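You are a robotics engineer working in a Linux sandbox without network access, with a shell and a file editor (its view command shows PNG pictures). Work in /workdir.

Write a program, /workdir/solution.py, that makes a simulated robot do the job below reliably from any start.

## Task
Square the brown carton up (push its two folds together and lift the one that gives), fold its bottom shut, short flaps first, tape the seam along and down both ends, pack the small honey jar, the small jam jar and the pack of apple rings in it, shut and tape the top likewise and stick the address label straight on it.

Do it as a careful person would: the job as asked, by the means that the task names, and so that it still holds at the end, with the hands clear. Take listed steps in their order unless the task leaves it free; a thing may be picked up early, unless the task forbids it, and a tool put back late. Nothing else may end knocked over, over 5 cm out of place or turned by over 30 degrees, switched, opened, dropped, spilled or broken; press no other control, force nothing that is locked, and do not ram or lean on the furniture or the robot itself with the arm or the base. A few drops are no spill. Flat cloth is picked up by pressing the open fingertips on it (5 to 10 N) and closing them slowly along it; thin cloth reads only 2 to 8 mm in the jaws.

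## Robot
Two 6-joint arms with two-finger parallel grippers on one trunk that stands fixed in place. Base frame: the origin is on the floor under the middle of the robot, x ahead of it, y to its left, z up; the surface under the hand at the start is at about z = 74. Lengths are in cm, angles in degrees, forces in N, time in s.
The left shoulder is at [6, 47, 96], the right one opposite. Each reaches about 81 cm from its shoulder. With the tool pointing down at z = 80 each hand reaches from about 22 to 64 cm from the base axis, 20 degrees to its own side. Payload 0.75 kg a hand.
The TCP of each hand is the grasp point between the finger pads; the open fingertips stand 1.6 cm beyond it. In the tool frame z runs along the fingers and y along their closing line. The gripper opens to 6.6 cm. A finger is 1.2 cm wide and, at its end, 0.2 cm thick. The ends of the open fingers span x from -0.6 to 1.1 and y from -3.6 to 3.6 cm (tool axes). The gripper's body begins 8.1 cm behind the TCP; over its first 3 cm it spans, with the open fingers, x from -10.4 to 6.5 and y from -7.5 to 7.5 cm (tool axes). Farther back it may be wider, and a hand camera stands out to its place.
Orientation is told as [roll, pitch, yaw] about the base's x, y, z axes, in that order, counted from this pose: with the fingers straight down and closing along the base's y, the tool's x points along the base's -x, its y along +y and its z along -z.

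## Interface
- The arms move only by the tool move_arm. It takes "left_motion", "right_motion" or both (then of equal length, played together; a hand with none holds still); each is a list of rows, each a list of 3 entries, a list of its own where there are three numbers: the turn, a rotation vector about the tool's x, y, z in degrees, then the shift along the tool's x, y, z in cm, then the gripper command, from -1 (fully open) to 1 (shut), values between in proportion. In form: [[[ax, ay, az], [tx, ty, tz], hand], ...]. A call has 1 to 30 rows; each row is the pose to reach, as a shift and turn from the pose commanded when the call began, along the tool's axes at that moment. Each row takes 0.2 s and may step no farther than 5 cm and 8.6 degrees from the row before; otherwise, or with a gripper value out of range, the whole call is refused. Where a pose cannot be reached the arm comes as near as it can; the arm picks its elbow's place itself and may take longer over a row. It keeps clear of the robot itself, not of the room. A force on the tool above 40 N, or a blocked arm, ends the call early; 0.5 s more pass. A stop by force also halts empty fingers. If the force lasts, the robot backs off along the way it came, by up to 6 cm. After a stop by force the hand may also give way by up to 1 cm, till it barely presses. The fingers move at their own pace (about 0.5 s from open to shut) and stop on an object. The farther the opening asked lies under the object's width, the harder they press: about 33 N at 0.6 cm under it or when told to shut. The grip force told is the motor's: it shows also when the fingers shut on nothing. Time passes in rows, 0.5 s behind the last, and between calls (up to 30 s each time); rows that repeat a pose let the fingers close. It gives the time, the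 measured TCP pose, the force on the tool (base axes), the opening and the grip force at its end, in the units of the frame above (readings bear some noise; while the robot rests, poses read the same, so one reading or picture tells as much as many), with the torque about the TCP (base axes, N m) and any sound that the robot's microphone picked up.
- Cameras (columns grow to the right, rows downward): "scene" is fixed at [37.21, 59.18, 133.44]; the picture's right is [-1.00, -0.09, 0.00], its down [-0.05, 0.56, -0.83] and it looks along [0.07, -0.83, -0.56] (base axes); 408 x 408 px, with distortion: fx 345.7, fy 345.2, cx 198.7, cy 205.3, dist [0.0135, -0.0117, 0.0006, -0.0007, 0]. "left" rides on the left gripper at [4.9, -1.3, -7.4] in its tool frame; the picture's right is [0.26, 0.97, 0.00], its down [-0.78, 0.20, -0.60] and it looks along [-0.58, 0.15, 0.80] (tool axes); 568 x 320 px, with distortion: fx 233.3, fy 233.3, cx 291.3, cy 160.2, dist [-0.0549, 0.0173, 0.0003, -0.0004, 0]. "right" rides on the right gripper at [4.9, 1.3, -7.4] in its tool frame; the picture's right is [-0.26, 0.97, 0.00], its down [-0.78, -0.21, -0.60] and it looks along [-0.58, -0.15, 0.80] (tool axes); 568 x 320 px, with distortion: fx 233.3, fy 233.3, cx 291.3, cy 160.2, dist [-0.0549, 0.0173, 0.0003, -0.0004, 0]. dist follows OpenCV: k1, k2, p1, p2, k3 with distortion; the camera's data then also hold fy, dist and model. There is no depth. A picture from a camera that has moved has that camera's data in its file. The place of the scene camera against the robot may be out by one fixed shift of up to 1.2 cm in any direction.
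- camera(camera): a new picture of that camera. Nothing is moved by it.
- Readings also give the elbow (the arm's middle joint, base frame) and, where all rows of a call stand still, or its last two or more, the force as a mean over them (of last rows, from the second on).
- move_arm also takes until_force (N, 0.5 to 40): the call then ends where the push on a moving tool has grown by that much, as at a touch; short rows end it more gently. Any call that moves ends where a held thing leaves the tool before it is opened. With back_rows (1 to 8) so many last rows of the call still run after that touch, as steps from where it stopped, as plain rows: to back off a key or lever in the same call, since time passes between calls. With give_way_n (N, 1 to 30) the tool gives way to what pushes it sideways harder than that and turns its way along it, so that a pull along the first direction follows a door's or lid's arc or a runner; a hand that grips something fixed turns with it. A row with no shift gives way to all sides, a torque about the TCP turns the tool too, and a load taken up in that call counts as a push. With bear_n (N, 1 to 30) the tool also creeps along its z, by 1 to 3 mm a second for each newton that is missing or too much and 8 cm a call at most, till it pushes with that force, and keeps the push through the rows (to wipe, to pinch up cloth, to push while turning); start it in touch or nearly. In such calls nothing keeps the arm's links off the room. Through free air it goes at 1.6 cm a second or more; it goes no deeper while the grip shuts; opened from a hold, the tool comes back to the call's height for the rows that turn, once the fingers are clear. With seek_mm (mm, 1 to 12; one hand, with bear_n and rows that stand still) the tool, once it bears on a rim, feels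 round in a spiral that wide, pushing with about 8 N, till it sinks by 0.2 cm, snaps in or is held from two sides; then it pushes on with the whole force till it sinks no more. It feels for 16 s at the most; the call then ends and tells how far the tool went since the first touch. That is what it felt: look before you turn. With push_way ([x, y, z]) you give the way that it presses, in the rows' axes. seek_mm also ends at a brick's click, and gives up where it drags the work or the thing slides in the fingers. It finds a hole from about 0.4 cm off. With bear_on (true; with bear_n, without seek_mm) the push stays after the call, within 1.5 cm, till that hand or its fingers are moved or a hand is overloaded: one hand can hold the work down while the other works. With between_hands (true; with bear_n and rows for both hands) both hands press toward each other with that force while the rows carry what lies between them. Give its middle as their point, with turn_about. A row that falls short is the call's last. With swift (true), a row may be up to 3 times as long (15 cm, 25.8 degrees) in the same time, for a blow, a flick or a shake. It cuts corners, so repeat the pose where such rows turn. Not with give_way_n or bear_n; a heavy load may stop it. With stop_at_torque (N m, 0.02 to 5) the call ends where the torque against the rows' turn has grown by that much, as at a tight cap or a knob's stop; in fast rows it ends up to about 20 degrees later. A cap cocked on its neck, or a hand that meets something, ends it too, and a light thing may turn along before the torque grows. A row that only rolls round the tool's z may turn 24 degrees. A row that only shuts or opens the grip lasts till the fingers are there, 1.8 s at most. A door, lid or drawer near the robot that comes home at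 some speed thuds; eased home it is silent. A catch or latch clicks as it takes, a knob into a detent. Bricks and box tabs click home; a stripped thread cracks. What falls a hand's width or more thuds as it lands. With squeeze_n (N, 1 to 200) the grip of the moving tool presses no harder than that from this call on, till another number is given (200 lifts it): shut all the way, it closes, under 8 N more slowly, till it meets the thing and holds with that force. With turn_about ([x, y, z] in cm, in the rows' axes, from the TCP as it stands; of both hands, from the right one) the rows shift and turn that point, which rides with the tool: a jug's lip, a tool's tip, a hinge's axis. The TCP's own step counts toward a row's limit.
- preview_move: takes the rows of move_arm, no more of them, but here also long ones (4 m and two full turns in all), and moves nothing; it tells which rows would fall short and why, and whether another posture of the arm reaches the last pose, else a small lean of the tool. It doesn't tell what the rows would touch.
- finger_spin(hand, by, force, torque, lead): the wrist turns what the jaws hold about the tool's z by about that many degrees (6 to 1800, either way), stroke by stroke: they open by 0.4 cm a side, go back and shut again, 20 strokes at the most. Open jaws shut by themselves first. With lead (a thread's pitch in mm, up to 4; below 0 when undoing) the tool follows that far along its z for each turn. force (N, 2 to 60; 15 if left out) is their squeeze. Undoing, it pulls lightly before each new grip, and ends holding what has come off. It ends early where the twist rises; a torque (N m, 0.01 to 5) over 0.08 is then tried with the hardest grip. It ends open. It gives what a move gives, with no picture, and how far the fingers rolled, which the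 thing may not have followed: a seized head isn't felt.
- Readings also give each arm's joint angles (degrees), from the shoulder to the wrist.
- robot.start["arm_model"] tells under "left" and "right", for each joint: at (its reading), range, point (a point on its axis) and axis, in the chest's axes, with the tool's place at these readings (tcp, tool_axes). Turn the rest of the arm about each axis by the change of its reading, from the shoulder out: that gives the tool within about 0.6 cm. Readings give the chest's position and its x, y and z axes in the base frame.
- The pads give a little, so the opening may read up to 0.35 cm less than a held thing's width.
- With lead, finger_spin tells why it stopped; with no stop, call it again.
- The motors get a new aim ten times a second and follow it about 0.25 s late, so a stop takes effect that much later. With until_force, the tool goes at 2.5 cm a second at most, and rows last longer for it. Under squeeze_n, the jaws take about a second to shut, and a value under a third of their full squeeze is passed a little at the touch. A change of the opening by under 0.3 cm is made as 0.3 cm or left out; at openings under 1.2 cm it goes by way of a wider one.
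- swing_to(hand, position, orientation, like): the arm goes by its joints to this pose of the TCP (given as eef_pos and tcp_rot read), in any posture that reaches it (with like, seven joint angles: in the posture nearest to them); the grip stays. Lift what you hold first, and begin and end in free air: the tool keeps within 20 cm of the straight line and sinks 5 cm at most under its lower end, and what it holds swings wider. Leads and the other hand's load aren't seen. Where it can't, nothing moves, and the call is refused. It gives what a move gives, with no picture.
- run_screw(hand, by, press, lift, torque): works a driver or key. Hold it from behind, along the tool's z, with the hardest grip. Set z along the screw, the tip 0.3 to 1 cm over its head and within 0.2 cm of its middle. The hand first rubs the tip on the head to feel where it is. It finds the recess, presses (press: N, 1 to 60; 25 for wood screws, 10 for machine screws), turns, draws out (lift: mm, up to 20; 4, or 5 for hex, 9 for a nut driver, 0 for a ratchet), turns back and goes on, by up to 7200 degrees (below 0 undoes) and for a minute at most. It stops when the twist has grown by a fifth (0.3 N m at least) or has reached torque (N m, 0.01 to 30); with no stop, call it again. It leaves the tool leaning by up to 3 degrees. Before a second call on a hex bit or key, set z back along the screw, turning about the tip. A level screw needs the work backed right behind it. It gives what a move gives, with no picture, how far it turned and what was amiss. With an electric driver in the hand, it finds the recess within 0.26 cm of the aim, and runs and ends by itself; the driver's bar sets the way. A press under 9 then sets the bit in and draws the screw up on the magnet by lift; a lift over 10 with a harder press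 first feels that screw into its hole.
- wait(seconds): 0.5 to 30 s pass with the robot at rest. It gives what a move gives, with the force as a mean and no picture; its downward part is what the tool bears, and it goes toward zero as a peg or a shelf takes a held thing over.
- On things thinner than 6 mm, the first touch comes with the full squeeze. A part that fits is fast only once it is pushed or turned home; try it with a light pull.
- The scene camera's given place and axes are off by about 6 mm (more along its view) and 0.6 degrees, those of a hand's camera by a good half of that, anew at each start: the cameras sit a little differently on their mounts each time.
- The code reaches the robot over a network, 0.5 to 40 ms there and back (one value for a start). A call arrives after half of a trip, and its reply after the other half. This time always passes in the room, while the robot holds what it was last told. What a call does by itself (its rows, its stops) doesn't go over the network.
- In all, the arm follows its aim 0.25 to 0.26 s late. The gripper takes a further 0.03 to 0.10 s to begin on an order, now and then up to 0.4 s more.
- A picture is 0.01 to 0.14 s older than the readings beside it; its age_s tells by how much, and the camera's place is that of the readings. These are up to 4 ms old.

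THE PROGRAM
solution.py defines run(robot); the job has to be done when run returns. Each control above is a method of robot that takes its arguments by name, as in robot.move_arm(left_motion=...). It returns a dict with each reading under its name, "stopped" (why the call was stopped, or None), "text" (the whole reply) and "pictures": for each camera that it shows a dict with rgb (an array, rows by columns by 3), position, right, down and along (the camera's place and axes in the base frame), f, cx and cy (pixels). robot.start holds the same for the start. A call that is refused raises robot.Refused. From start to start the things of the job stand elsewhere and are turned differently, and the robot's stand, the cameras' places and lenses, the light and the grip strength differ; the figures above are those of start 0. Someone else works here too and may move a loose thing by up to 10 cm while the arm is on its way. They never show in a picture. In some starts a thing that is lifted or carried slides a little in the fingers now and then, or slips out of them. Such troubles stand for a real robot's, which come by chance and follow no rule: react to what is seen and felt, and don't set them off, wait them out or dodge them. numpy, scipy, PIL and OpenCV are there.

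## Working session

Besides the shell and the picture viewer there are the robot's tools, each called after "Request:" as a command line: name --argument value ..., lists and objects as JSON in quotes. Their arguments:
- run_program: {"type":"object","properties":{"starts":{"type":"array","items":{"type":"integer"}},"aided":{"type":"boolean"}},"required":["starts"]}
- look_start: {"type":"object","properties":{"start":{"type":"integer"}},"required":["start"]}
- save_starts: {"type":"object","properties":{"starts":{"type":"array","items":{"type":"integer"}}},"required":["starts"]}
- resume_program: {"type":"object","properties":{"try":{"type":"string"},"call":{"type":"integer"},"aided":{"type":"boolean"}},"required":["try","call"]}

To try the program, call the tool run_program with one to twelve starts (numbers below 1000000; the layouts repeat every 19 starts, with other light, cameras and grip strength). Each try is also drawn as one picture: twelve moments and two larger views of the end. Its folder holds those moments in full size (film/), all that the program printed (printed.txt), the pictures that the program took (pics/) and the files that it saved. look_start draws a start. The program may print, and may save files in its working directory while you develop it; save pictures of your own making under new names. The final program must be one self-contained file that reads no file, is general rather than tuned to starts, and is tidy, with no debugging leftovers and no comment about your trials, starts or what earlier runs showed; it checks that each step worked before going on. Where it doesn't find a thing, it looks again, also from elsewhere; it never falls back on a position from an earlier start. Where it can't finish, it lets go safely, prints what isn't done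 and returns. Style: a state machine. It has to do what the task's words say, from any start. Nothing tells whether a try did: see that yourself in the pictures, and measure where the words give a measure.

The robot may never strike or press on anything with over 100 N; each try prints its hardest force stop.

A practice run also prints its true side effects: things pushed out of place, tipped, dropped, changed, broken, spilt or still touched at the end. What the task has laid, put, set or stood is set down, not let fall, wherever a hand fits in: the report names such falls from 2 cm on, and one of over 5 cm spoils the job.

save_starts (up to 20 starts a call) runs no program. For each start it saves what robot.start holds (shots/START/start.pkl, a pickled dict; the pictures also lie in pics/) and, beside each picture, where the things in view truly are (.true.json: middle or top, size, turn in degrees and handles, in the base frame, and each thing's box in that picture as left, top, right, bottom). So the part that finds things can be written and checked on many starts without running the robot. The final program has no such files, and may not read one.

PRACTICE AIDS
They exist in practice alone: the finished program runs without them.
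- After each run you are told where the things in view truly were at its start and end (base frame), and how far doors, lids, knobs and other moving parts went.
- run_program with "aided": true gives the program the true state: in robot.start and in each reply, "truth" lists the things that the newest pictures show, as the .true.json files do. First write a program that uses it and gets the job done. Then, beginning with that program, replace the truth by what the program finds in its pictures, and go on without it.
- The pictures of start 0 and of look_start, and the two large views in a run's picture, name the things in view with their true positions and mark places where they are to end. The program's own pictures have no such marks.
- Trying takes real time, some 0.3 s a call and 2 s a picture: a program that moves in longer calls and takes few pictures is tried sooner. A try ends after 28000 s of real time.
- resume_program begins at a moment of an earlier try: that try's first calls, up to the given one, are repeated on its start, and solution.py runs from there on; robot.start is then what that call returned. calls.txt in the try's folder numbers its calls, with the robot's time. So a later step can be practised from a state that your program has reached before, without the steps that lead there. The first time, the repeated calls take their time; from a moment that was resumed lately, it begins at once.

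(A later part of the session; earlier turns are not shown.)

```bash
cd /workdir; sed -n 471,962p dev/src/g_job.py
```

```text
        if self.arms["right"].gap > 2.55:
            raise Trouble("the tape gun has twisted between the fingers")
        self.roll(UP_WALL, 0.5, shift)
        for z in (1.3, 2, 2.7):
            self.roll([(11.3, z, -65, -5, 4)], 0.5, shift)
            if self.roller()[0] < wall - 0.65:
                break
        self.roll(ONTO_TOP, 0.5, shift)

    def descend_near_wall(self):
        """Roll over the near edge and down the wall. A roller that stays behind on the edge is taken over it again, lower."""
        for lower in (0, 0.7, 1.4):
            self.roll(OVER_EDGE, 0.3, (-lower / 2, -lower))
            inward = np.clip(self.roller()[0] + 11.4, 0, 0.7)
            self.roll(DOWN_WALL[:2], 0.3, (inward, -lower))
            if self.roller()[2] < -1.4 - lower:
                break
        self.roll(DOWN_WALL[2:], 0.3, (inward, 0))

    def tape(self):
        """Run the tape up the far end, along the seam and down the near end, and cut it."""
        F = self.frame
        self.roll(TO_WALL[:1], 1.5)
        self.see_gun()
        self.roll(TO_WALL, 1.5)
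        self.rig.heard.clear()
        self.climb_far_wall()
        if "rip" not in self.rig.heard:
            raise Trouble("no tape is heard to unwind")
        self.strips, self.fresh_tape = self.strips + 1, True
        self.rig.go("left", shifted(self.arms["left"].goal, 4 * Z), 0, step=1)
        self.rig.go("left", [F @ side_hold(4), F @ side_hold(1.2)], jaws=0)
        self.rig.go("left", F @ side_hold(0.6), -16 * Z, step=0.5)
        self.roll(ALONG_TOP)
        self.descend_near_wall()
        self.roll(CUT)
        self.roll(AWAY, 1.5)
        return "return_gun"

    def lay_gun_down(self):
        """Set the gun's nose down and lay the gun back where it lay at first. One that hangs freely is swung forward for that."""
        home = planar(*self.gun_home)
        M = home @ inverse(planar(*self.places[GUN.name])) @ self.holds["right"].pose
        ahead, length = M[:3, 0] * np.sign(M[:3, 0] @ home[:3, 0]), 15.3 - apply(inverse(home), M[:3, 3])[0]
        angles = np.arange(72 if self.gun_fallen else 56, -1, -8)
        way = [shifted(about(apply(M, TIP * Z), np.cross(ahead, Z), self.gun_fallen * angle / 2) @ M,
                       ahead * (length - length * cos(angle) + 2.9 * sin(angle)) + Z * (length * sin(angle) + 2.9 * cos(angle) - 2.9)) for angle in angles]
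        self.rig.glide("right", shifted(way[0], 6 * Z), force=3 * Z)
        self.rig.go("right", way, [Z * angle / 20 for angle in angles], step=1)
        self.places[GUN.name] = self.gun_home
        self.release("right", 4.6)
        self.rig.go("right", backed(M, 10))

    def return_gun(self):
        """Take both hands off the carton and put the gun back."""
        F, M, (u, w, z) = self.frame, self.arms["right"].tool, self.roller()
        beside = abs(u) < 20 and abs(w) < 10 and not self.gun_fallen
        if beside and z < 6:
            away = 3 * np.sign(u) * F[:3, 0] * (z < 0.5)
            self.rig.go("right", [shifted(M, away), shifted(M, away + (7 - z) * Z)], 3 * Z, step=1.5)
        self.withdraw("left")
        self.park("left")
        if beside:
            self.roll([(max(u, -10), 10, 0, 0, 0), (18, 10, 0, 0, 0)], 2.5)
        self.lay_gun_down()
        self.park("right")
        return "assess"

    def best_handle_grip(self, place):
        """Where along its handle, and with what lean, the fallen gun is best taken at a place; and the room for that and for its way home."""
        G, solids = self.gun_kind.model(place)[0], self.around(GUN)

        def rooms(option):
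            yield clearance(np.linspace((*place[:2], 80), (*self.gun_home[:2], 80)), solids) - 2.5
            M = handle_grip(G, *option)
            yield self.room("right", [M, backed(M, 6)], solids + self.gun_kind.solids(place)[:-1], 4.6)

        return best_of(itertools.product((-9, -10.5, -12, -13.5), range(-45, 46, 15)),
                       lambda option: abs(option[0] + 10.5) / 10 + abs(option[1]) / 60, rooms, 2.5)

    def fetch_gun(self):
        """Lift the fallen gun by the end of its handle. It then hangs straight down, and can be laid back right side up."""
        gun = self.gun_kind = self.find_fallen(FALLEN_GUNS, "right")
        place = self.places[GUN.name]
        if gun is GUN_ON_EDGE:
            return "topple_gun"
        if gun is GUN_ON_PLATE and np.all(abs(wrap(place - self.gun_home)[:3]) < (3, 3, 15)):
            self.gun_fallen = False
            self.park("right")
            return "assess"
        G, ((along, lean), room) = gun.model(place)[0], self.best_handle_grip(place)
        if room < -0.3:
            return "drag_gun"
        M, top = handle_grip(G, along, lean), shifted(handle_grip(G, along, 0), -along * G[:3, 0] + (16 - along) * Z)
        self.travel("right", [backed(M, 10), M, top])
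        M = self.close_look(gun, "right") @ M
        self.rig.go("right", [backed(M, 6), M], jaws=4.6, step=1.5)
        self.grip("right", GUN.name, 15, 1.7, 2.9)
        self.holds["right"] = self.holds["right"]._replace(pose=handle_grip(planar(*self.places[GUN.name]), along, 0))
        self.rig.go("right", [shifted(M, 6 * Z), top], 3 * Z, step=1)
        return "return_gun"

    def drag_gun(self):
        """Press the fingertips on the fallen gun's roll and slide it to where its handle is free."""
        place, solids = self.places[GUN.name], self.around(GUN)
        G = self.gun_kind.model(place)[0]
        hub, outline = vec(*apply(G, (3.4, 0.85, 2.9))[:2], TABLE + 5.4), apply(G, np.vstack([GUN_POINTS, NOSE]) + 2.9 * Z)
        ahead, now = unit((hub - self.arms["right"].shoulder) * (1, 1, 0)), min(clearance(outline, solids), 1)
        options = [tip(hub + 0.6 * sin(lean) * Z, leaning(lean, rz(turn) @ ahead, rz(turn) @ ahead * side))
                   for lean in (0, 15, 30, 40) for turn in (0, -50, 50) for side in (-1, 1)]
        M, _ = best_of(options, lambda M: 1 + M[2, 2], lambda M: [self.room("right", [M, backed(M, 6)], solids, HALF_OPEN)], 2)

        def rooms(shift):
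            yield (outline + shift)[:, 0].min() - TABLE_EDGE + 5
            yield 2 + 3 * (min(clearance(outline + s * shift, solids) for s in np.linspace(0.1, 1, 6)) - now)
            yield self.room("right", [backed(M, 6), M, shifted(M, shift)], solids, HALF_OPEN) + 1
            yield self.best_handle_grip(place + np.r_[shift, 0])[1]

        shift, room = best_of(grid(range(-20, 21, 4), range(-24, 25, 4), [0]), lambda shift: np.linalg.norm(shift) / 25, rooms, 2)
        if room < 0:
            raise Trouble("there is no room to fetch the tape gun")
        way = [M, shifted(M, shift)]
        self.travel("right", [backed(M, 9)] + way)
        self.rig.go("right", backed(M, 1.5), jaws=HALF_OPEN)
        self.rig.go("right", M, -12 * Z, step=0.5)
        self.rig.go("right", way, -12 * Z + 5 * unit(shift), step=1)
        self.places[GUN.name] = place + np.r_[shift, 0]
        self.rig.go("right", [backed(way[-1], 1), backed(way[-1], 9)], 0)
        return "fetch_gun"

    def topple_gun(self):
        """Tip the gun that has come to stand on its edge over, to the side where it has room. A push that rises does not slide it."""
        G, solids = GUN_ON_EDGE.model(self.places[GUN.name])[0], self.around(GUN)
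        axle = apply(G, (3.4, 0.85, 2.9))
        push = max((-G[:3, 2], G[:3, 2]), key=lambda way: min(clearance((axle + 9 * way)[None], solids), (axle + 9 * way)[0] - TABLE_EDGE, 6))
        way = [tip(axle + push * along + height * Z, aim(-Z, G[:3, 0])) for along, height in ((-6, 14), (-6, 1), (-4.5, 1), (2, 4.6), (6, 5), (6, 14))]
        if self.room("right", way, solids, 0) < 0:
            raise Trouble("there is no room to tip the tape gun over")
        self.travel("right", way)
        self.rig.go("right", way, jaws=0, step=0.7)
        self.park("right")
        return "assess"

    def check_tape(self):
        """See whether the tape lies all along the seam and down both ends; if not, another strip is laid."""
        for hand, end in zip(HANDS, (-1, 1)):
            self.pictures += self.views(hand, apply(self.frame, (10 * end, 0, 0)), 1, (30, 40), end * self.frame[:3, 0])
            self.park(hand)
        seen, self.fresh_tape = self.tape_seen() > 0.1, False
        if seen.all() or self.strips > 2 and seen[2:-2].all():
            self.taped, self.strips = self.taped + 1, 0
        else:
            print("check_tape: the tape is incomplete")
        return "assess"

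    # ------------------------------------------------------------ turning the carton over

    def turn_over(self):
        """Take the carton by two opposite edges and roll it half a turn about that diagonal."""
        start = self.frame @ pose(-6 * Z)
        self.spot, _ = self.work_spot(RIM_ON_BOTTOM)
        solids, ends = self.solids(), dict(zip(HANDS, (-1, 1)))

        def carton(x, y, yaw, z, roll):
            return pose((x, y, z), rz(yaw) @ from_rotvec(unit(X - Y) * roll))

        def rooms(place):
            B = carton(*place, TABLE + 6.1, 180)
            yield clearance(apply(B, grid([-10.4, 0, 10.4], [-7.4, 0, 7.4], [0, 6])), solids) - 1
            yield min(self.room(hand, [B @ corner_grip(end, -47, away) for away in (0, 4)], solids) for hand, end in ends.items())

        landing, _ = best_of(grid(np.arange(36, 45), np.arange(-26, -7), range(-60, -19, 5)),
                             lambda place: 0.03 * np.linalg.norm((place - (*self.spot[:2], -35)) * (1, 1, 0.3)), rooms, 2)

        def carry(stages, squeeze=12, lead=0.0, **options):
            """The far-reaching left arm has little strength to spare; where it leads, the right one helps to lift it."""
            self.rig.move({hand: ([shifted(B @ corner_grip(end, pitch), -end * lead * Z) for B, pitch in stages],
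                                  [-squeeze * end * B[:3, :3] @ unit((10.35, -7.35, 0)) for B, _ in stages], None)
                           for hand, end in ends.items()}, insist=True, **options)
            if np.linalg.norm(np.subtract(*(apply(self.arms[hand].tool, TIP * Z) for hand in HANDS))) < 17.8:
                raise Trouble("the carton is not between the hands")

        aloft = [(carton(39, -15, -45, 98, roll), 0) for roll in range(0, 181, 30)]
        for hand, end in ends.items():
            self.travel(hand, [shifted(start @ corner_grip(end, 40, 4), 10 * Z), start @ corner_grip(end, 40)] + [B @ corner_grip(end, 0) for B, _ in aloft[::3]])
        self.confirm_carton()
        self.rig.move({hand: (start @ corner_grip(end, 40, 3.4), 0, OPEN) for hand, end in ends.items()})
        self.rig.move({hand: (start @ corner_grip(end, 40), 0, OPEN) for hand, end in ends.items()}, step=1)
        carry([(start, 40)], 10, hold=1)
        carry([(shifted(start, 1.3 * Z), 40), (shifted(start, 5 * Z), 32)], 10, 1.3, step=0.7, turn=2)
        carry(aloft[:1], step=1, turn=2)
        self.carton = np.r_[landing - (0, 0, 90), RIM_ON_BOTTOM, 90, np.zeros(4)]
        carry(aloft)
        down = carton(*landing, TABLE + 6.1, 180)
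        carry([(shifted(down, 7 * Z), -40), (shifted(down, 2 * Z), -47)], step=1, turn=2)
        carry([(shifted(down, -0.5 * Z), -47)], step=0.5)
        self.rig.move({hand: (None, 0, None) for hand in HANDS})
        self.rig.move({hand: ([down @ corner_grip(end, -47, 4), shifted(down @ corner_grip(end, -47, 5), 14 * Z)], 0, None) for hand, end in ends.items()})
        self.park(*HANDS)
        return "assess"

    def turn_round(self):
        """Take the standing carton by a long flap and bring it to the spot where it is worked on."""
        here = self.carton[:3]
        held = tip(vec(0, -7.175 + 4 * sin(self.carton[NEAR_LONG]), 4), aim(-Z, X))
        way = [planar(*(here + (self.spot - here) * s), self.carton[3]) @ held for s in np.linspace(0, 1, 5)]
        self.approach("right", [backed(way[0], 9)] + way)
        self.rig.go("right", way[0], jaws=5.3)
        self.grip("right", "carton", 200, 0.05, 0.8)
        self.rig.go("right", [shifted(M, 0.3 * Z) for M in way] + way[-1:], step=1.5, turn=4)
        self.carton[:3] = self.spot
        self.release("right", 4.3)
        self.rig.go("right", backed(way[-1], 9))
        self.park("right")
        return "assess"

    # ------------------------------------------------------------ packing

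    def best_grasp(self, hand, thing, place, lean, solids):
        """The best pose in which a hand takes a thing that stands at a place, and the room that it leaves."""
        top, outward = vec(*place[:2], place[3] + PACKING[thing.name].height), heading(place[:2] - self.arms[hand].shoulder[:2])

        def taking(yaw):
            return grasp(top, yaw, lean, 3 if hand == "left" else 2.2)

        yaw, room = best_of(place[2] + vec(0, 180) if thing is PACK else range(-180, 180, 15), lambda yaw: abs(wrap(yaw - outward)) / 900,
                            lambda yaw: [self.room(hand, [taking(yaw), backed(taking(yaw), 4)], solids)], 1.5)
        return taking(yaw), room

    def around(self, thing):
        return self.solids([thing]) + self.carton_solids()

    def choose_good(self):
        """Choose the first of the goods that the right hand reaches or is handed with ease, or else the easiest."""
        def rooms(option):
            thing, state = option
            if state == "put_in":
                yield self.best_grasp("right", thing, self.places[thing.name], self.slot(thing).lean, self.around(thing))[1]
            else:
                yield self.relay(thing)[-1] - 0.3

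        options = [(thing, state) for thing in GOODS if thing.name not in self.packed for state in ("put_in", "hand_over")]
        (self.good, state), room = best_of(options, lambda option: 0, rooms, 0.6)
        if room < -0.3:
            raise Trouble("there is no room to take the goods")
        return state

    def pick(self, hand, thing, M, onward):
        """Grip one of the goods in a pose that is corrected from close by."""
        good = PACKING[thing.name]
        self.travel(hand, [backed(M, 9), M] + onward)
        self.rig.go(hand, backed(M, 4.5), step=1.5)
        M = self.close_look(thing, hand) @ M
        self.rig.go(hand, [backed(M, 4), M], step=1)
        if self.miss(hand)[2] > 1.3:
            raise Trouble(f"the {hand} hand is held up on its way to the {thing.name}")
        self.grip(hand, thing.name, good.squeeze, good.width - 0.8, good.width + 0.6)
        return M

    def free_spots(self, thing, xs, ys, yaws):
        """Places at which a thing stands wholly on the board or wholly beside it."""
        board, outline = inverse(planar(*self.places[BOARD.name])), np.vstack([part.points[::4] for part in thing.parts])
        solids, spots = self.solids([thing, BOARD]) + self.carton_solids(), []
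        for place in grid(xs, ys, yaws):
            points = apply(planar(*place), outline)
            beyond = (abs(apply(board, points)[:, :2]) - (5, 10)).max(1)
            if beyond.max() < 0.5 or beyond.min() > 0.8:
                spots.append((np.r_[place, thing.foot if beyond.max() < 0.5 else TABLE], min(points[:, 0].min() - TABLE_EDGE + 1.5, clearance(points, solids))))
        return spots

    def relay(self, thing):
        """How the left hand best moves a thing into the right hand's reach: the spot, both poses, and the room left."""
        good, solids = self.slot(thing), self.around(thing)
        picks = {lean: self.best_grasp("left", thing, self.places[thing.name], lean, solids) for lean in (0, -12, 12, -24, 24, -34, 34)}
        spots = self.free_spots(thing, np.arange(29.5, 48, 1.5), np.arange(-14, 12, 1.5), range(-90, 90, 20) if thing is PACK else [0])

        def placing(spot):
            return max(((lean, *self.best_grasp("left", thing, spot, lean, solids)) for lean in picks if picks[lean][1] > 0),
                       key=lambda option: min(option[2], picks[option[0]][1]) - abs(option[0]) / 100, default=(0, None, -9))

        def rooms(option):
            spot, room = option
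            yield room
            yield self.best_grasp("right", thing, spot, good.lean, solids)[1] - 0.1
            lean, _, room = placing(spot)
            yield min(room, picks[lean][1])

        (spot, _), room = best_of(spots, lambda option: np.hypot(option[0][0] - 34, option[0][1]) / 40, rooms, 1.3)
        lean, N, _ = placing(spot)
        return spot, picks[lean][0], N, room

    def carry_over(self, hand, thing, M, N):
        """Take a thing in one pose of a hand and set it down in another. Returns the first as it was corrected."""
        M = self.pick(hand, thing, M, self.arms[hand].glide_way(shifted(M, 9 * Z), shifted(N, 9 * Z)) + [N])
        self.rig.go(hand, shifted(M, 9 * Z), 1.5 * Z)
        self.check_grip(hand)
        self.rig.glide(hand, shifted(N, 9 * Z))
        self.rig.go(hand, shifted(N, 1.5 * Z))
        self.rig.go(hand, shifted(N, -0.3 * Z), 0, step=0.5)
        self.check_grip(hand)
        self.release(hand, OPEN)
        self.rig.go(hand, backed(N, 9))
        return M

    def hand_over(self):
        """Bring the chosen thing, with the left hand, to where the right hand reaches it."""
        thing = self.good
        spot, M, N, _ = self.relay(thing)
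        turn = heading((N @ inverse(self.carry_over("left", thing, M, N)))[:3, 0])
        self.places[thing.name] = np.r_[spot[:2], wrap(self.places[thing.name][2] + turn), spot[3]]
        self.park("left")
        return "assess"

    def find_good(self):
        """Look for one of the goods that has gone astray. It may have fallen into the carton, or stand or lie on the table."""
        thing = self.good = next(thing for thing in GOODS if thing.name in self.astray)
        kinds, hand = [thing, TOPPLED[thing]], HANDS[int(self.places[thing.name][1] < -5)]
        pictures = self.views("right", vec(*self.carton[:2], 78), 4, (36, 44), scatter=3, slant=8)
        self.park("right")
        kind, place, found = self.best_kind(kinds, zone_round(self.carton, 9), pictures)
        if found and self.in_carton(place):
            self.note_packed(kind, inverse(self.frame) @ kind.model(place)[0])
            self.disturbed = True
        else:
            kind = self.find_fallen(kinds, hand)
            self.park(hand)
            if kind is not thing:
                return "stand_jar"
        self.astray.discard(thing.name)
        self.lost.discard(thing.name)
        return "assess"

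    def jar_picks(self, lying, leans):
        """The best few ways to take the jar that lies at a pose: the hand, its pose in the jar's frame, and the room."""
        solids, picks = self.around(self.good) + [TABLE_TOP], []
        for hand, lean, camera in itertools.product(HANDS, leans, (1, -1)):
            grips = [jar_grip(lean, camera, roll) for roll in (0, -15, 15)]
            H, room = best_of(grips, lambda H: abs(H[1, 2]), lambda H: [self.room(hand, [lying @ H, backed(lying @ H, 6), shifted(lying @ H, 9 * Z)], solids)], 1)
            if room > -0.6:
                picks.append((hand, H, room + 0.6))
        return sorted(picks, key=lambda pick: -pick[2])[:4]

    def jar_move(self, lying, picks, ends):
        """Of some picks and some poses for the jar to end in, the pair with most room, if that will do."""
        solids = self.around(self.good) + [TABLE_TOP]

        def rooms(option):
            (hand, H, room), end = option
            yield room
            room = self.room(hand, [end @ H, backed(end @ H, 7), shifted(end @ H, 9 * Z)], solids) + 0.6
            yield room
            if room > 0:
                yield self.room(hand, self.arms[hand].glide_way(shifted(lying @ H, 9 * Z), shifted(end @ H, 9 * Z)), solids)

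        option, room = best_of(itertools.product(picks, ends), lambda option: np.linalg.norm(option[1][:2, 3] - (lying[:2, 3] + (36, 0)) / 2) / 30, rooms, 1)
        return option if room > 0 else None

    def stand_jar(self):
        """Take a jar that lies on its side and stand it on a free spot. One that is hemmed in is first laid in the open."""
        jar, toppled = self.good, TOPPLED[self.good]
        if jar is PACK:
            raise Trouble("the pack of apple rings lies on its face, too wide for the jaws")
        spots = self.free_spots(jar, np.arange(30, 58, 3), np.arange(-50, 25, 3), [0])
        upright = [planar(*spot) @ pose(R=rz(yaw)) for spot, room in spots if room > 1 for yaw in range(0, 360, 30)]

        def standing_up(lying):
            return self.jar_move(lying, self.jar_picks(lying, (45, 55, 63)), upright)

        lying = toppled.model(self.places[jar.name])[0]
        move = standing_up(lying)
        if move is None:
            picks, clear = self.jar_picks(lying, range(60, 136, 15)), sorted((-room, *spot) for spot, room in spots if room > 3 and spot[3] == TABLE)
            moves = (self.jar_move(lying, picks, toppled.model((x, y, yaw))[:1]) for _, x, y, *_ in clear[:30] for yaw in range(0, 360, 45))
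            move = next((move for move in moves if move and standing_up(move[1])), None)
        if move is None:
            raise Trouble(f"there is no room to stand the {jar.name} up")
        (hand, H, _), end = move
        self.carry_over(hand, toppled, lying @ H, end @ H)
        self.places[jar.name] = np.r_[end[:2, 3], 0, TABLE]
        self.park(hand)
        return "find_good"

    def note_packed(self, thing, M):
        """Note that a thing is in the carton, at a pose in the carton's frame."""
        self.contents += [(M @ pose(middle), vec(*half), radius) for middle, half, radius in thing.shapes]
        self.packed.append(thing.name)
        del self.places[thing.name]

    def slot(self, thing):
        """How a thing goes into the carton: as planned, or else beside what has fallen in."""
        good, F = PACKING[thing.name], self.frame
        if not self.disturbed:
            return good
        outline = np.vstack([part.points[::2] for part in thing.parts])
        solids = [panel for panel in carton_panels(carton_model(self.carton)) if panel[0][2, 3] > TABLE + 2]
        solids += [(F @ M, half, radius) for M, half, radius in self.contents]

        def rooms(option):
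            yield clearance(apply(F @ packed_foot(option), outline), solids)
            yield self.room("right", [F @ packed_grasp(option)], solids, good.width + 1.2) + 0.5

        options = [good] + [good._replace(u=u, w=w, yaw=yaw, lean=lean, tilt=tilt) for u, w, yaw in grid(range(-7, 8), range(-4, 5), (-8, 0, 8))
                            for lean in (-4, 4, 12) for tilt in (-10, 0, 10)]
        option, room = best_of(options, lambda option: np.hypot(option.u - good.u, option.w - good.w) / 40, rooms, 0.5)
        if room < -0.3:
            raise Trouble(f"there is no room in the carton for the {thing.name}")
        return option

    def put_in(self):
        """Stand the chosen thing in the carton with the right hand."""
        thing = self.good
        good, F, arm = self.slot(thing), self.frame, self.arms["right"]
        M, _ = self.best_grasp("right", thing, self.places[thing.name], good.lean, self.around(thing))
        inside = F @ packed_grasp(good)
        above = F @ grasp(vec(good.u / 2, good.w / 2, 9.5 + good.height), good.yaw + 90, good.lean, 2.2)

        def lifted(M):
            return [about(M[:3, 3] + height * Z, np.cross(M[:3, 3] - arm.shoulder, Z), tilt) @ shifted(M, height * Z) for height, tilt in ((6, 0), (19, 18))]

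        M = self.pick("right", thing, M, lifted(M) + arm.glide_way(lifted(M)[-1], above) + [inside])
        self.rig.go("right", lifted(M), 1.5 * Z)
        self.check_grip("right")
        self.rig.glide("right", above)
        self.confirm_carton()
        self.rig.go("right", [blend(shifted(above, -12 * Z), shifted(inside, 6 * Z), 0.7), shifted(inside, 2 * Z)], step=1.5)
        self.rig.go("right", shifted(inside, -0.3 * Z), 0, step=0.5)
        self.check_grip("right")
        self.note_packed(thing, packed_foot(good._replace(tilt=0)))
        self.release("right", arm.gap + 1.2)
        self.rig.go("right", [backed(inside, 4), backed(inside, 15)], step=1.5)
        self.park("right")
        return "assess"

    # ------------------------------------------------------------ labelling

    def take_label(self):
        """Pinch the label's free end and draw it off the feeder."""
        self.find_things([FEEDER], "left")
        L = planar(*self.places[FEEDER.name]) @ pose(7.5 * Z, rz(90))
        M, N, back = L @ LABEL_PINCH, self.frame @ LABEL_SPOT @ LABEL_PINCH, -L[:3, 0]
        self.travel("left", [shifted(M, 5 * back + 2 * Z), M, shifted(N, 8 * Z), N])
        self.rig.go("left", shifted(M, 4 * back), jaws=3, hold=1)
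        self.rig.go("left", M, step=0.7, hold=1)
        self.rig.go("left", jaws=0, hold=6)
        self.rig.go("left", [shifted(M, 4 * back + Z), shifted(M, 9 * back + 2 * Z)], step=0.5)
        self.rig.go("left", shifted(M, 9 * back + 12 * Z))
        self.rig.glide("left", shifted(N, 9 * Z))
        return "stick_label"

    def see_label(self):
        """How the label has shifted and turned between the left fingertips."""
        pinch = self.arms["left"].tool @ inverse(LABEL_PINCH) @ pose(-3.3 * X)
        seat, _, support = fit(LABEL, lambda seat: [pinch @ pose((*seat[:2], 0), rz(seat[2]) @ ry(seat[3])) @ pose(3.3 * X)], (0, 0, 0, 30),
                               (0.7, 0.7, 6, 8), self.pictures, reaches=(9, 6, 4, 3, 3))
        return pose(-3.3 * X) @ planar(*seat[:3], 0) @ pose(3.3 * X) if supported(support) else np.eye(4)

    def stick_label(self):
        """Lay the label on the top, far end first, and press it down."""
        self.find_carton()
        target = self.frame @ LABEL_SPOT
        N, ahead = target @ inverse(self.see_label()) @ LABEL_PINCH, target[:3, 0]
        self.rig.go("left", [shifted(N, height * Z + ahead * (8.1 - np.sqrt(8.1 ** 2 - min(height, 3.5) ** 2))) for height in (6, 4, 2.5, 1.2, 0.3)], step=0.5)
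        self.travel("right", [target @ label_press(1, 5), target @ label_press(-4, 0)])
        self.rig.go("right", target @ label_press(1, 1), jaws=3, hold=1)
        self.dab(target, [3.8, 2.2, 0.6])
        self.rig.go("left", jaws=1.5, hold=2)
        self.rig.go("left", shifted(N, 0.3 * Z - 4 * ahead), step=0.5)
        self.rig.go("left", shifted(N, 8 * Z - 9 * ahead))
        self.park("left")
        self.dab(target, [-1, -2.5, -4])
        self.withdraw("right")
        self.park("right")
        return "check_label"

    def dab(self, target, spots):
        """Press the right fingertips on some spots of the label, and leave them on the last."""
        stages = [stage for x in spots for stage in ((x, 1, 0), (x, 0, 0), (x, 0, 6), (x, 0, 6), (x, 0, 0), (x, 1, 0))][:-2]
        M = self.arms["right"].goal
        self.rig.go("right", [shifted(M, Z)] + [target @ label_press(x, height) for x, height, _ in stages], [0 * Z] + [-push * Z for *_, push in stages], step=0.8)

    def check_label(self):
        self.find_carton()
        place, _, support = fit(LABEL, lambda place: [self.frame @ LABEL_SPOT @ planar(*place, 0)], (0, 0, 0), (2, 2, 8), self.pictures)
        if not supported(support):
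            raise Trouble("the label is not on the carton")
        print(f"The label lies {abs(place[2]):.0f} degrees off the seam's direction.")
        self.labelled = True
        return "assess"


def run(robot):
    Job(robot).run()
```

```bash
cd /workdir; cat dev/ulib.py; cat dev/picsheet.py; awk '{print}' runs/086_start407/calls.txt | sed -n '1,3p'; grep -n '' runs/086_start407/calls.txt | awk -F' ' '{print}' | sed -n '400,520p' | cut -c1-130
```

```text
"""U('083_start307'): the pictures of an unaided FINAL run, calibrated as the program would (wrist postures guessed as it chooses them)"""
exec(open('/workdir/dev/vlib.py').read())
ST0=pickle.load(open('/workdir/shots/0/start.pkl','rb'))
class U:
    Refused=KeyError
    def __init__(s,run,calib=True):
        s.dir='/workdir/runs/%s/pics/'%run; s.run=run
        s.files={}
        for f in glob.glob(s.dir+'*.png'):
            n,e=os.path.basename(f)[:-4].split('_')
            if int(n): s.files[int(n)]=e
        s.start=dict(ST0); s.job=job=Job(s); job.rig.wait=lambda t:None
        s.n=1; job.choose_perches(job.eyes.take('scene')); s.read={}; s.perch={}
        for n in sorted(s.files):
            h=s.files[n]
            if h=='scene': continue
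            a=job.arms[h]; M=camera_pose(s.data(n,False))@inverse(job.eyes.mount[h])
            try: q=a.posture([M])
            except Trouble: q=a.solve(M,a.q)
            s.read[n]=a.reading=q
        s.ns=sorted(s.files)
        if calib:
            f='/workdir/runs/%s/calib.pkl'%run
            ns=s.ns[1:21]; P=[s.pic(n) for n in ns]
            if not os.path.exists(f):
                place=next(p for p in (job.find_flat([p]) for p in P[:3]) if p is not None)
                place,sup=job.eyes.calibrate(CARTON,lying_carton,place,P); pickle.dump((place,sup,job.eyes.errors),open(f,'wb'))
            s.place,s.sup,job.eyes.errors=pickle.load(open(f,'rb')); job.carton=job.before=np.r_[s.place,2]
    def data(s,n,rgb=True):
        b=s.dir+'%03d_%s'%(n,s.files[n]); d=json.load(open(b+'.json')) if os.path.exists(b+'.json') else json.load(open(s.dir+'000_scene.json'))
        if rgb: d['rgb']=cv2.imread(b+'.png')[...,::-1]
        return d
    def camera(s,camera): return dict(pictures={camera:s.data(s.n)})
    def pic(s,n,flip=False):
        s.n=n; h=s.files[n]
        if h!='scene': s.job.arms[h].reading=Arm.flipped(s.read[n]) if flip else s.read[n]
        p=s.job.eyes.take(h); p.n=n; return p
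    def pics(s,a,b): return [s.pic(n) for n in s.ns if a<=n<=b]
"""picsheet.py RUN_startS cols scale n1 n2 ... : contact sheet from the pics/ folder -> view/a.png"""
import sys,glob,cv2,numpy as np
run,c,s=sys.argv[1],int(sys.argv[2]),float(sys.argv[3]); ims=[]
for n in sys.argv[4:]:
    r=run
    if ':' in n: r,n=n.split(':'); r=run.split('_')[0]+'_start'+r
    f=sorted(glob.glob('/workdir/runs/%s/pics/%03d_*.png'%(r,int(n))))[0]
    im=cv2.resize(cv2.imread(f),None,fx=s,fy=s,interpolation=cv2.INTER_AREA if s<1 else cv2.INTER_CUBIC); cv2.putText(im,r[9:]+':'+n,(3,14),0,.5,(0,0,255),1); ims.append(im)
H=max(i.shape[0] for i in ims); W=max(i.shape[1] for i in ims)
ims=[np.pad(i,((0,H-i.shape[0]),(0,W-i.shape[1]),(0,0))) for i in ims]; ims+=[ims[0]*0]*(-len(ims)%c)
cv2.imwrite('/workdir/view/a.png',np.vstack([np.hstack(ims[i:i+c]) for i in range(0,len(ims),c)]))
1 0.0 s camera
2 2.2 s swing_to
3 3.6 s swing_to
400:400 588.3 s wait
401:401 588.3 s camera
402:402 590.5 s swing_to
403:403 590.5 s camera
404:404 591.6 s wait
405:405 591.6 s camera
406:406 592.6 s wait
407:407 592.6 s camera
408:408 594.8 s swing_to
409:409 596.2 s swing_to
410:410 596.2 s camera
411:411 597.8 s move_arm
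412:412 599.1 s move_arm
413:413 600.8 s move_arm
414:414 603.4 s move_arm
415:415 607.3 s move_arm
416:416 613.8 s move_arm
417:417 614.6 s move_arm
418:418 620.3 s move_arm
419:419 621.8 s move_arm
420:420 623.6 s move_arm
421:421 625.8 s move_arm
422:422 627.2 s swing_to
423:423 628.6 s swing_to
424:424 631.1 s swing_to
425:425 631.1 s camera
426:426 632.1 s wait
427:427 632.1 s camera
428:428 633.2 s wait
429:429 633.2 s camera
430:430 634.9 s swing_to
431:431 636.2 s swing_to
432:432 636.2 s camera
433:433 637.2 s wait
434:434 637.2 s camera
435:435 638.7 s move_arm
436:436 640.6 s move_arm
437:437 645.5 s move_arm
438:438 646.8 s move_arm
439:439 648.2 s move_arm
440:440 649.5 s swing_to
441:441 650.9 s swing_to
442:442 651.8 s move_arm
443:443 651.8 s camera
444:444 652.8 s wait
445:445 652.8 s camera
446:446 653.9 s wait
447:447 653.9 s camera
448:448 656.7 s swing_to
449:449 657.8 s move_arm
450:450 657.8 s camera
451:451 658.9 s wait
452:452 658.9 s camera
453:453 660.4 s move_arm
454:454 662.4 s move_arm
455:455 663.7 s move_arm
456:456 667.8 s move_arm
457:457 668.9 s move_arm
458:458 670.2 s move_arm
459:459 671.6 s move_arm
460:460 672.9 s move_arm
461:461 674.3 s swing_to
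462:462 675.7 s swing_to
463:463 675.7 s camera
464:464 676.8 s wait
465:465 676.8 s camera
466:466 677.8 s wait
467:467 677.8 s camera
468:468 679.5 s swing_to
469:469 681.0 s swing_to
470:470 682.0 s swing_to
471:471 683.1 s move_arm
472:472 683.1 s camera
473:473 684.1 s wait
474:474 684.1 s camera
475:475 685.7 s move_arm
476:476 687.6 s move_arm
477:477 690.5 s move_arm
478:478 692.9 s move_arm
479:479 692.9 s camera
480:480 693.9 s wait
481:481 693.9 s camera
482:482 697.0 s move_arm
483:483 698.5 s move_arm
484:484 699.8 s move_arm
485:485 702.5 s move_arm
486:486 703.8 s swing_to
487:487 705.0 s swing_to
488:488 705.9 s move_arm
489:489 705.9 s camera
490:490 706.9 s wait
491:491 706.9 s camera
492:492 708.0 s wait
493:493 708.0 s camera
494:494 710.5 s swing_to
495:495 711.6 s move_arm
496:496 711.6 s camera
497:497 712.7 s wait
498:498 712.7 s camera
499:499 714.2 s move_arm
500:500 716.2 s move_arm
501:501 717.5 s move_arm
502:502 723.9 s move_arm
503:503 725.0 s move_arm
504:504 726.4 s move_arm
505:505 727.7 s move_arm
506:506 729.0 s move_arm
507:507 730.9 s swing_to
508:508 732.7 s swing_to
509:509 732.7 s camera
510:510 733.7 s wait
511:511 733.7 s camera
512:512 734.8 s wait
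513:513 734.8 s camera
514:514 735.0 s camera
515:515 736.6 s swing_to
516:516 737.6 s wait
517:517 737.6 s camera
518:518 739.0 s swing_to
519:519 740.3 s swing_to
520:520 741.3 s wait
```

```bash
cd /workdir; awk '/camera/{n++; printf "%s:%s:p%d ", $1,$2,n}' runs/086_start407/calls.txt | tr ' ' '\n' | awk -F: '$1>420 && $1<540' | tr '\n' ' '; ls runs/086_start407/pics | grep png | sed -n '130,185p' | tr '\n' ' '
```

```text
425:631.1:p115 427:632.1:p116 429:633.2:p117 432:636.2:p118 434:637.2:p119 443:651.8:p120 445:652.8:p121 447:653.9:p122 450:657.8:p123 452:658.9:p124 463:675.7:p125 465:676.8:p126 467:677.8:p127 472:683.1:p128 474:684.1:p129 479:692.9:p130 481:693.9:p131 489:705.9:p132 491:706.9:p133 493:708.0:p134 496:711.6:p135 498:712.7:p136 509:732.7:p137 511:733.7:p138 513:734.8:p139 514:735.0:p140 517:737.6:p141 521:741.3:p142 525:744.9:p143 529:749.9:p144 532:755.0:p145 535:757.9:p146 539:761.9:p147 183_left.png 185_right.png 190_scene.png 192_left.png 207_scene.png 209_left.png 211_right.png 212_scene.png 215_left.png 219_left.png 222_left.png 226_left.png 229_scene.png 231_left.png 233_right.png 234_scene.png 238_left.png 241_left.png 245_left.png 249_left.png 252_scene.png 254_left.png 256_right.png 260_scene.png 262_left.png 273_scene.png 275_left.png 277_right.png 278_scene.png 281_left.png 284_left.png 288_left.png 291_left.png 295_scene.png 297_left.png 299_right.png 302_scene.png 304_left.png 316_scene.png 318_left.png 320_right.png 323_scene.png 325_left.png 342_scene.png 344_left.png 346_right.png 348_scene.png 350_left.png 360_scene.png 362_left.png 364_right.png 367_scene.png 369_right.png 373_scene.png 375_right.png 377_scene.png 
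```

```bash
cd /workdir; python3 dev/picsheet.py 086_start407 4 0.8 425 432 443 450 463 472 479 489 496 509 498 517
```

```text
Traceback (most recent call last):
  File "/workdir/dev/picsheet.py", line 7, in <module>
    f=sorted(glob.glob('/workdir/runs/%s/pics/%03d_*.png'%(r,int(n))))[0]
      ~~~~~~~~~~~~~~~~~~~~~~~~~~~~~~~~~~~~~~~~~~~~~~~~~~~~~~~~~~~~~~~~^^^
IndexError: list index out of range
```

```bash
cd /workdir; ls runs/086_start407/pics | grep png | sort -n | awk -F_ '$1>380 && $1<560' | tr '\n' ' '
```

```text
389_scene.png 391_right.png 425_scene.png 427_left.png 429_right.png 433_left.png 438_right.png 440_scene.png 442_left.png 444_right.png 447_scene.png 463_scene.png 465_left.png 467_right.png 470_scene.png 472_left.png 481_scene.png 483_left.png 485_right.png 488_scene.png 490_left.png 501_scene.png 503_left.png 505_right.png 510_scene.png 512_right.png 517_scene.png 519_left.png 527_scene.png 529_left.png 531_right.png 534_scene.png 536_left.png 547_scene.png 549_left.png 551_right.png 552_scene.png 555_left.png 559_left.png 
```

```bash
cd /workdir; python3 dev/picsheet.py 086_start407 4 0.8 463 470 481 488 501 510 527 534 536 547 549 551
```

```text
(no output)
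```

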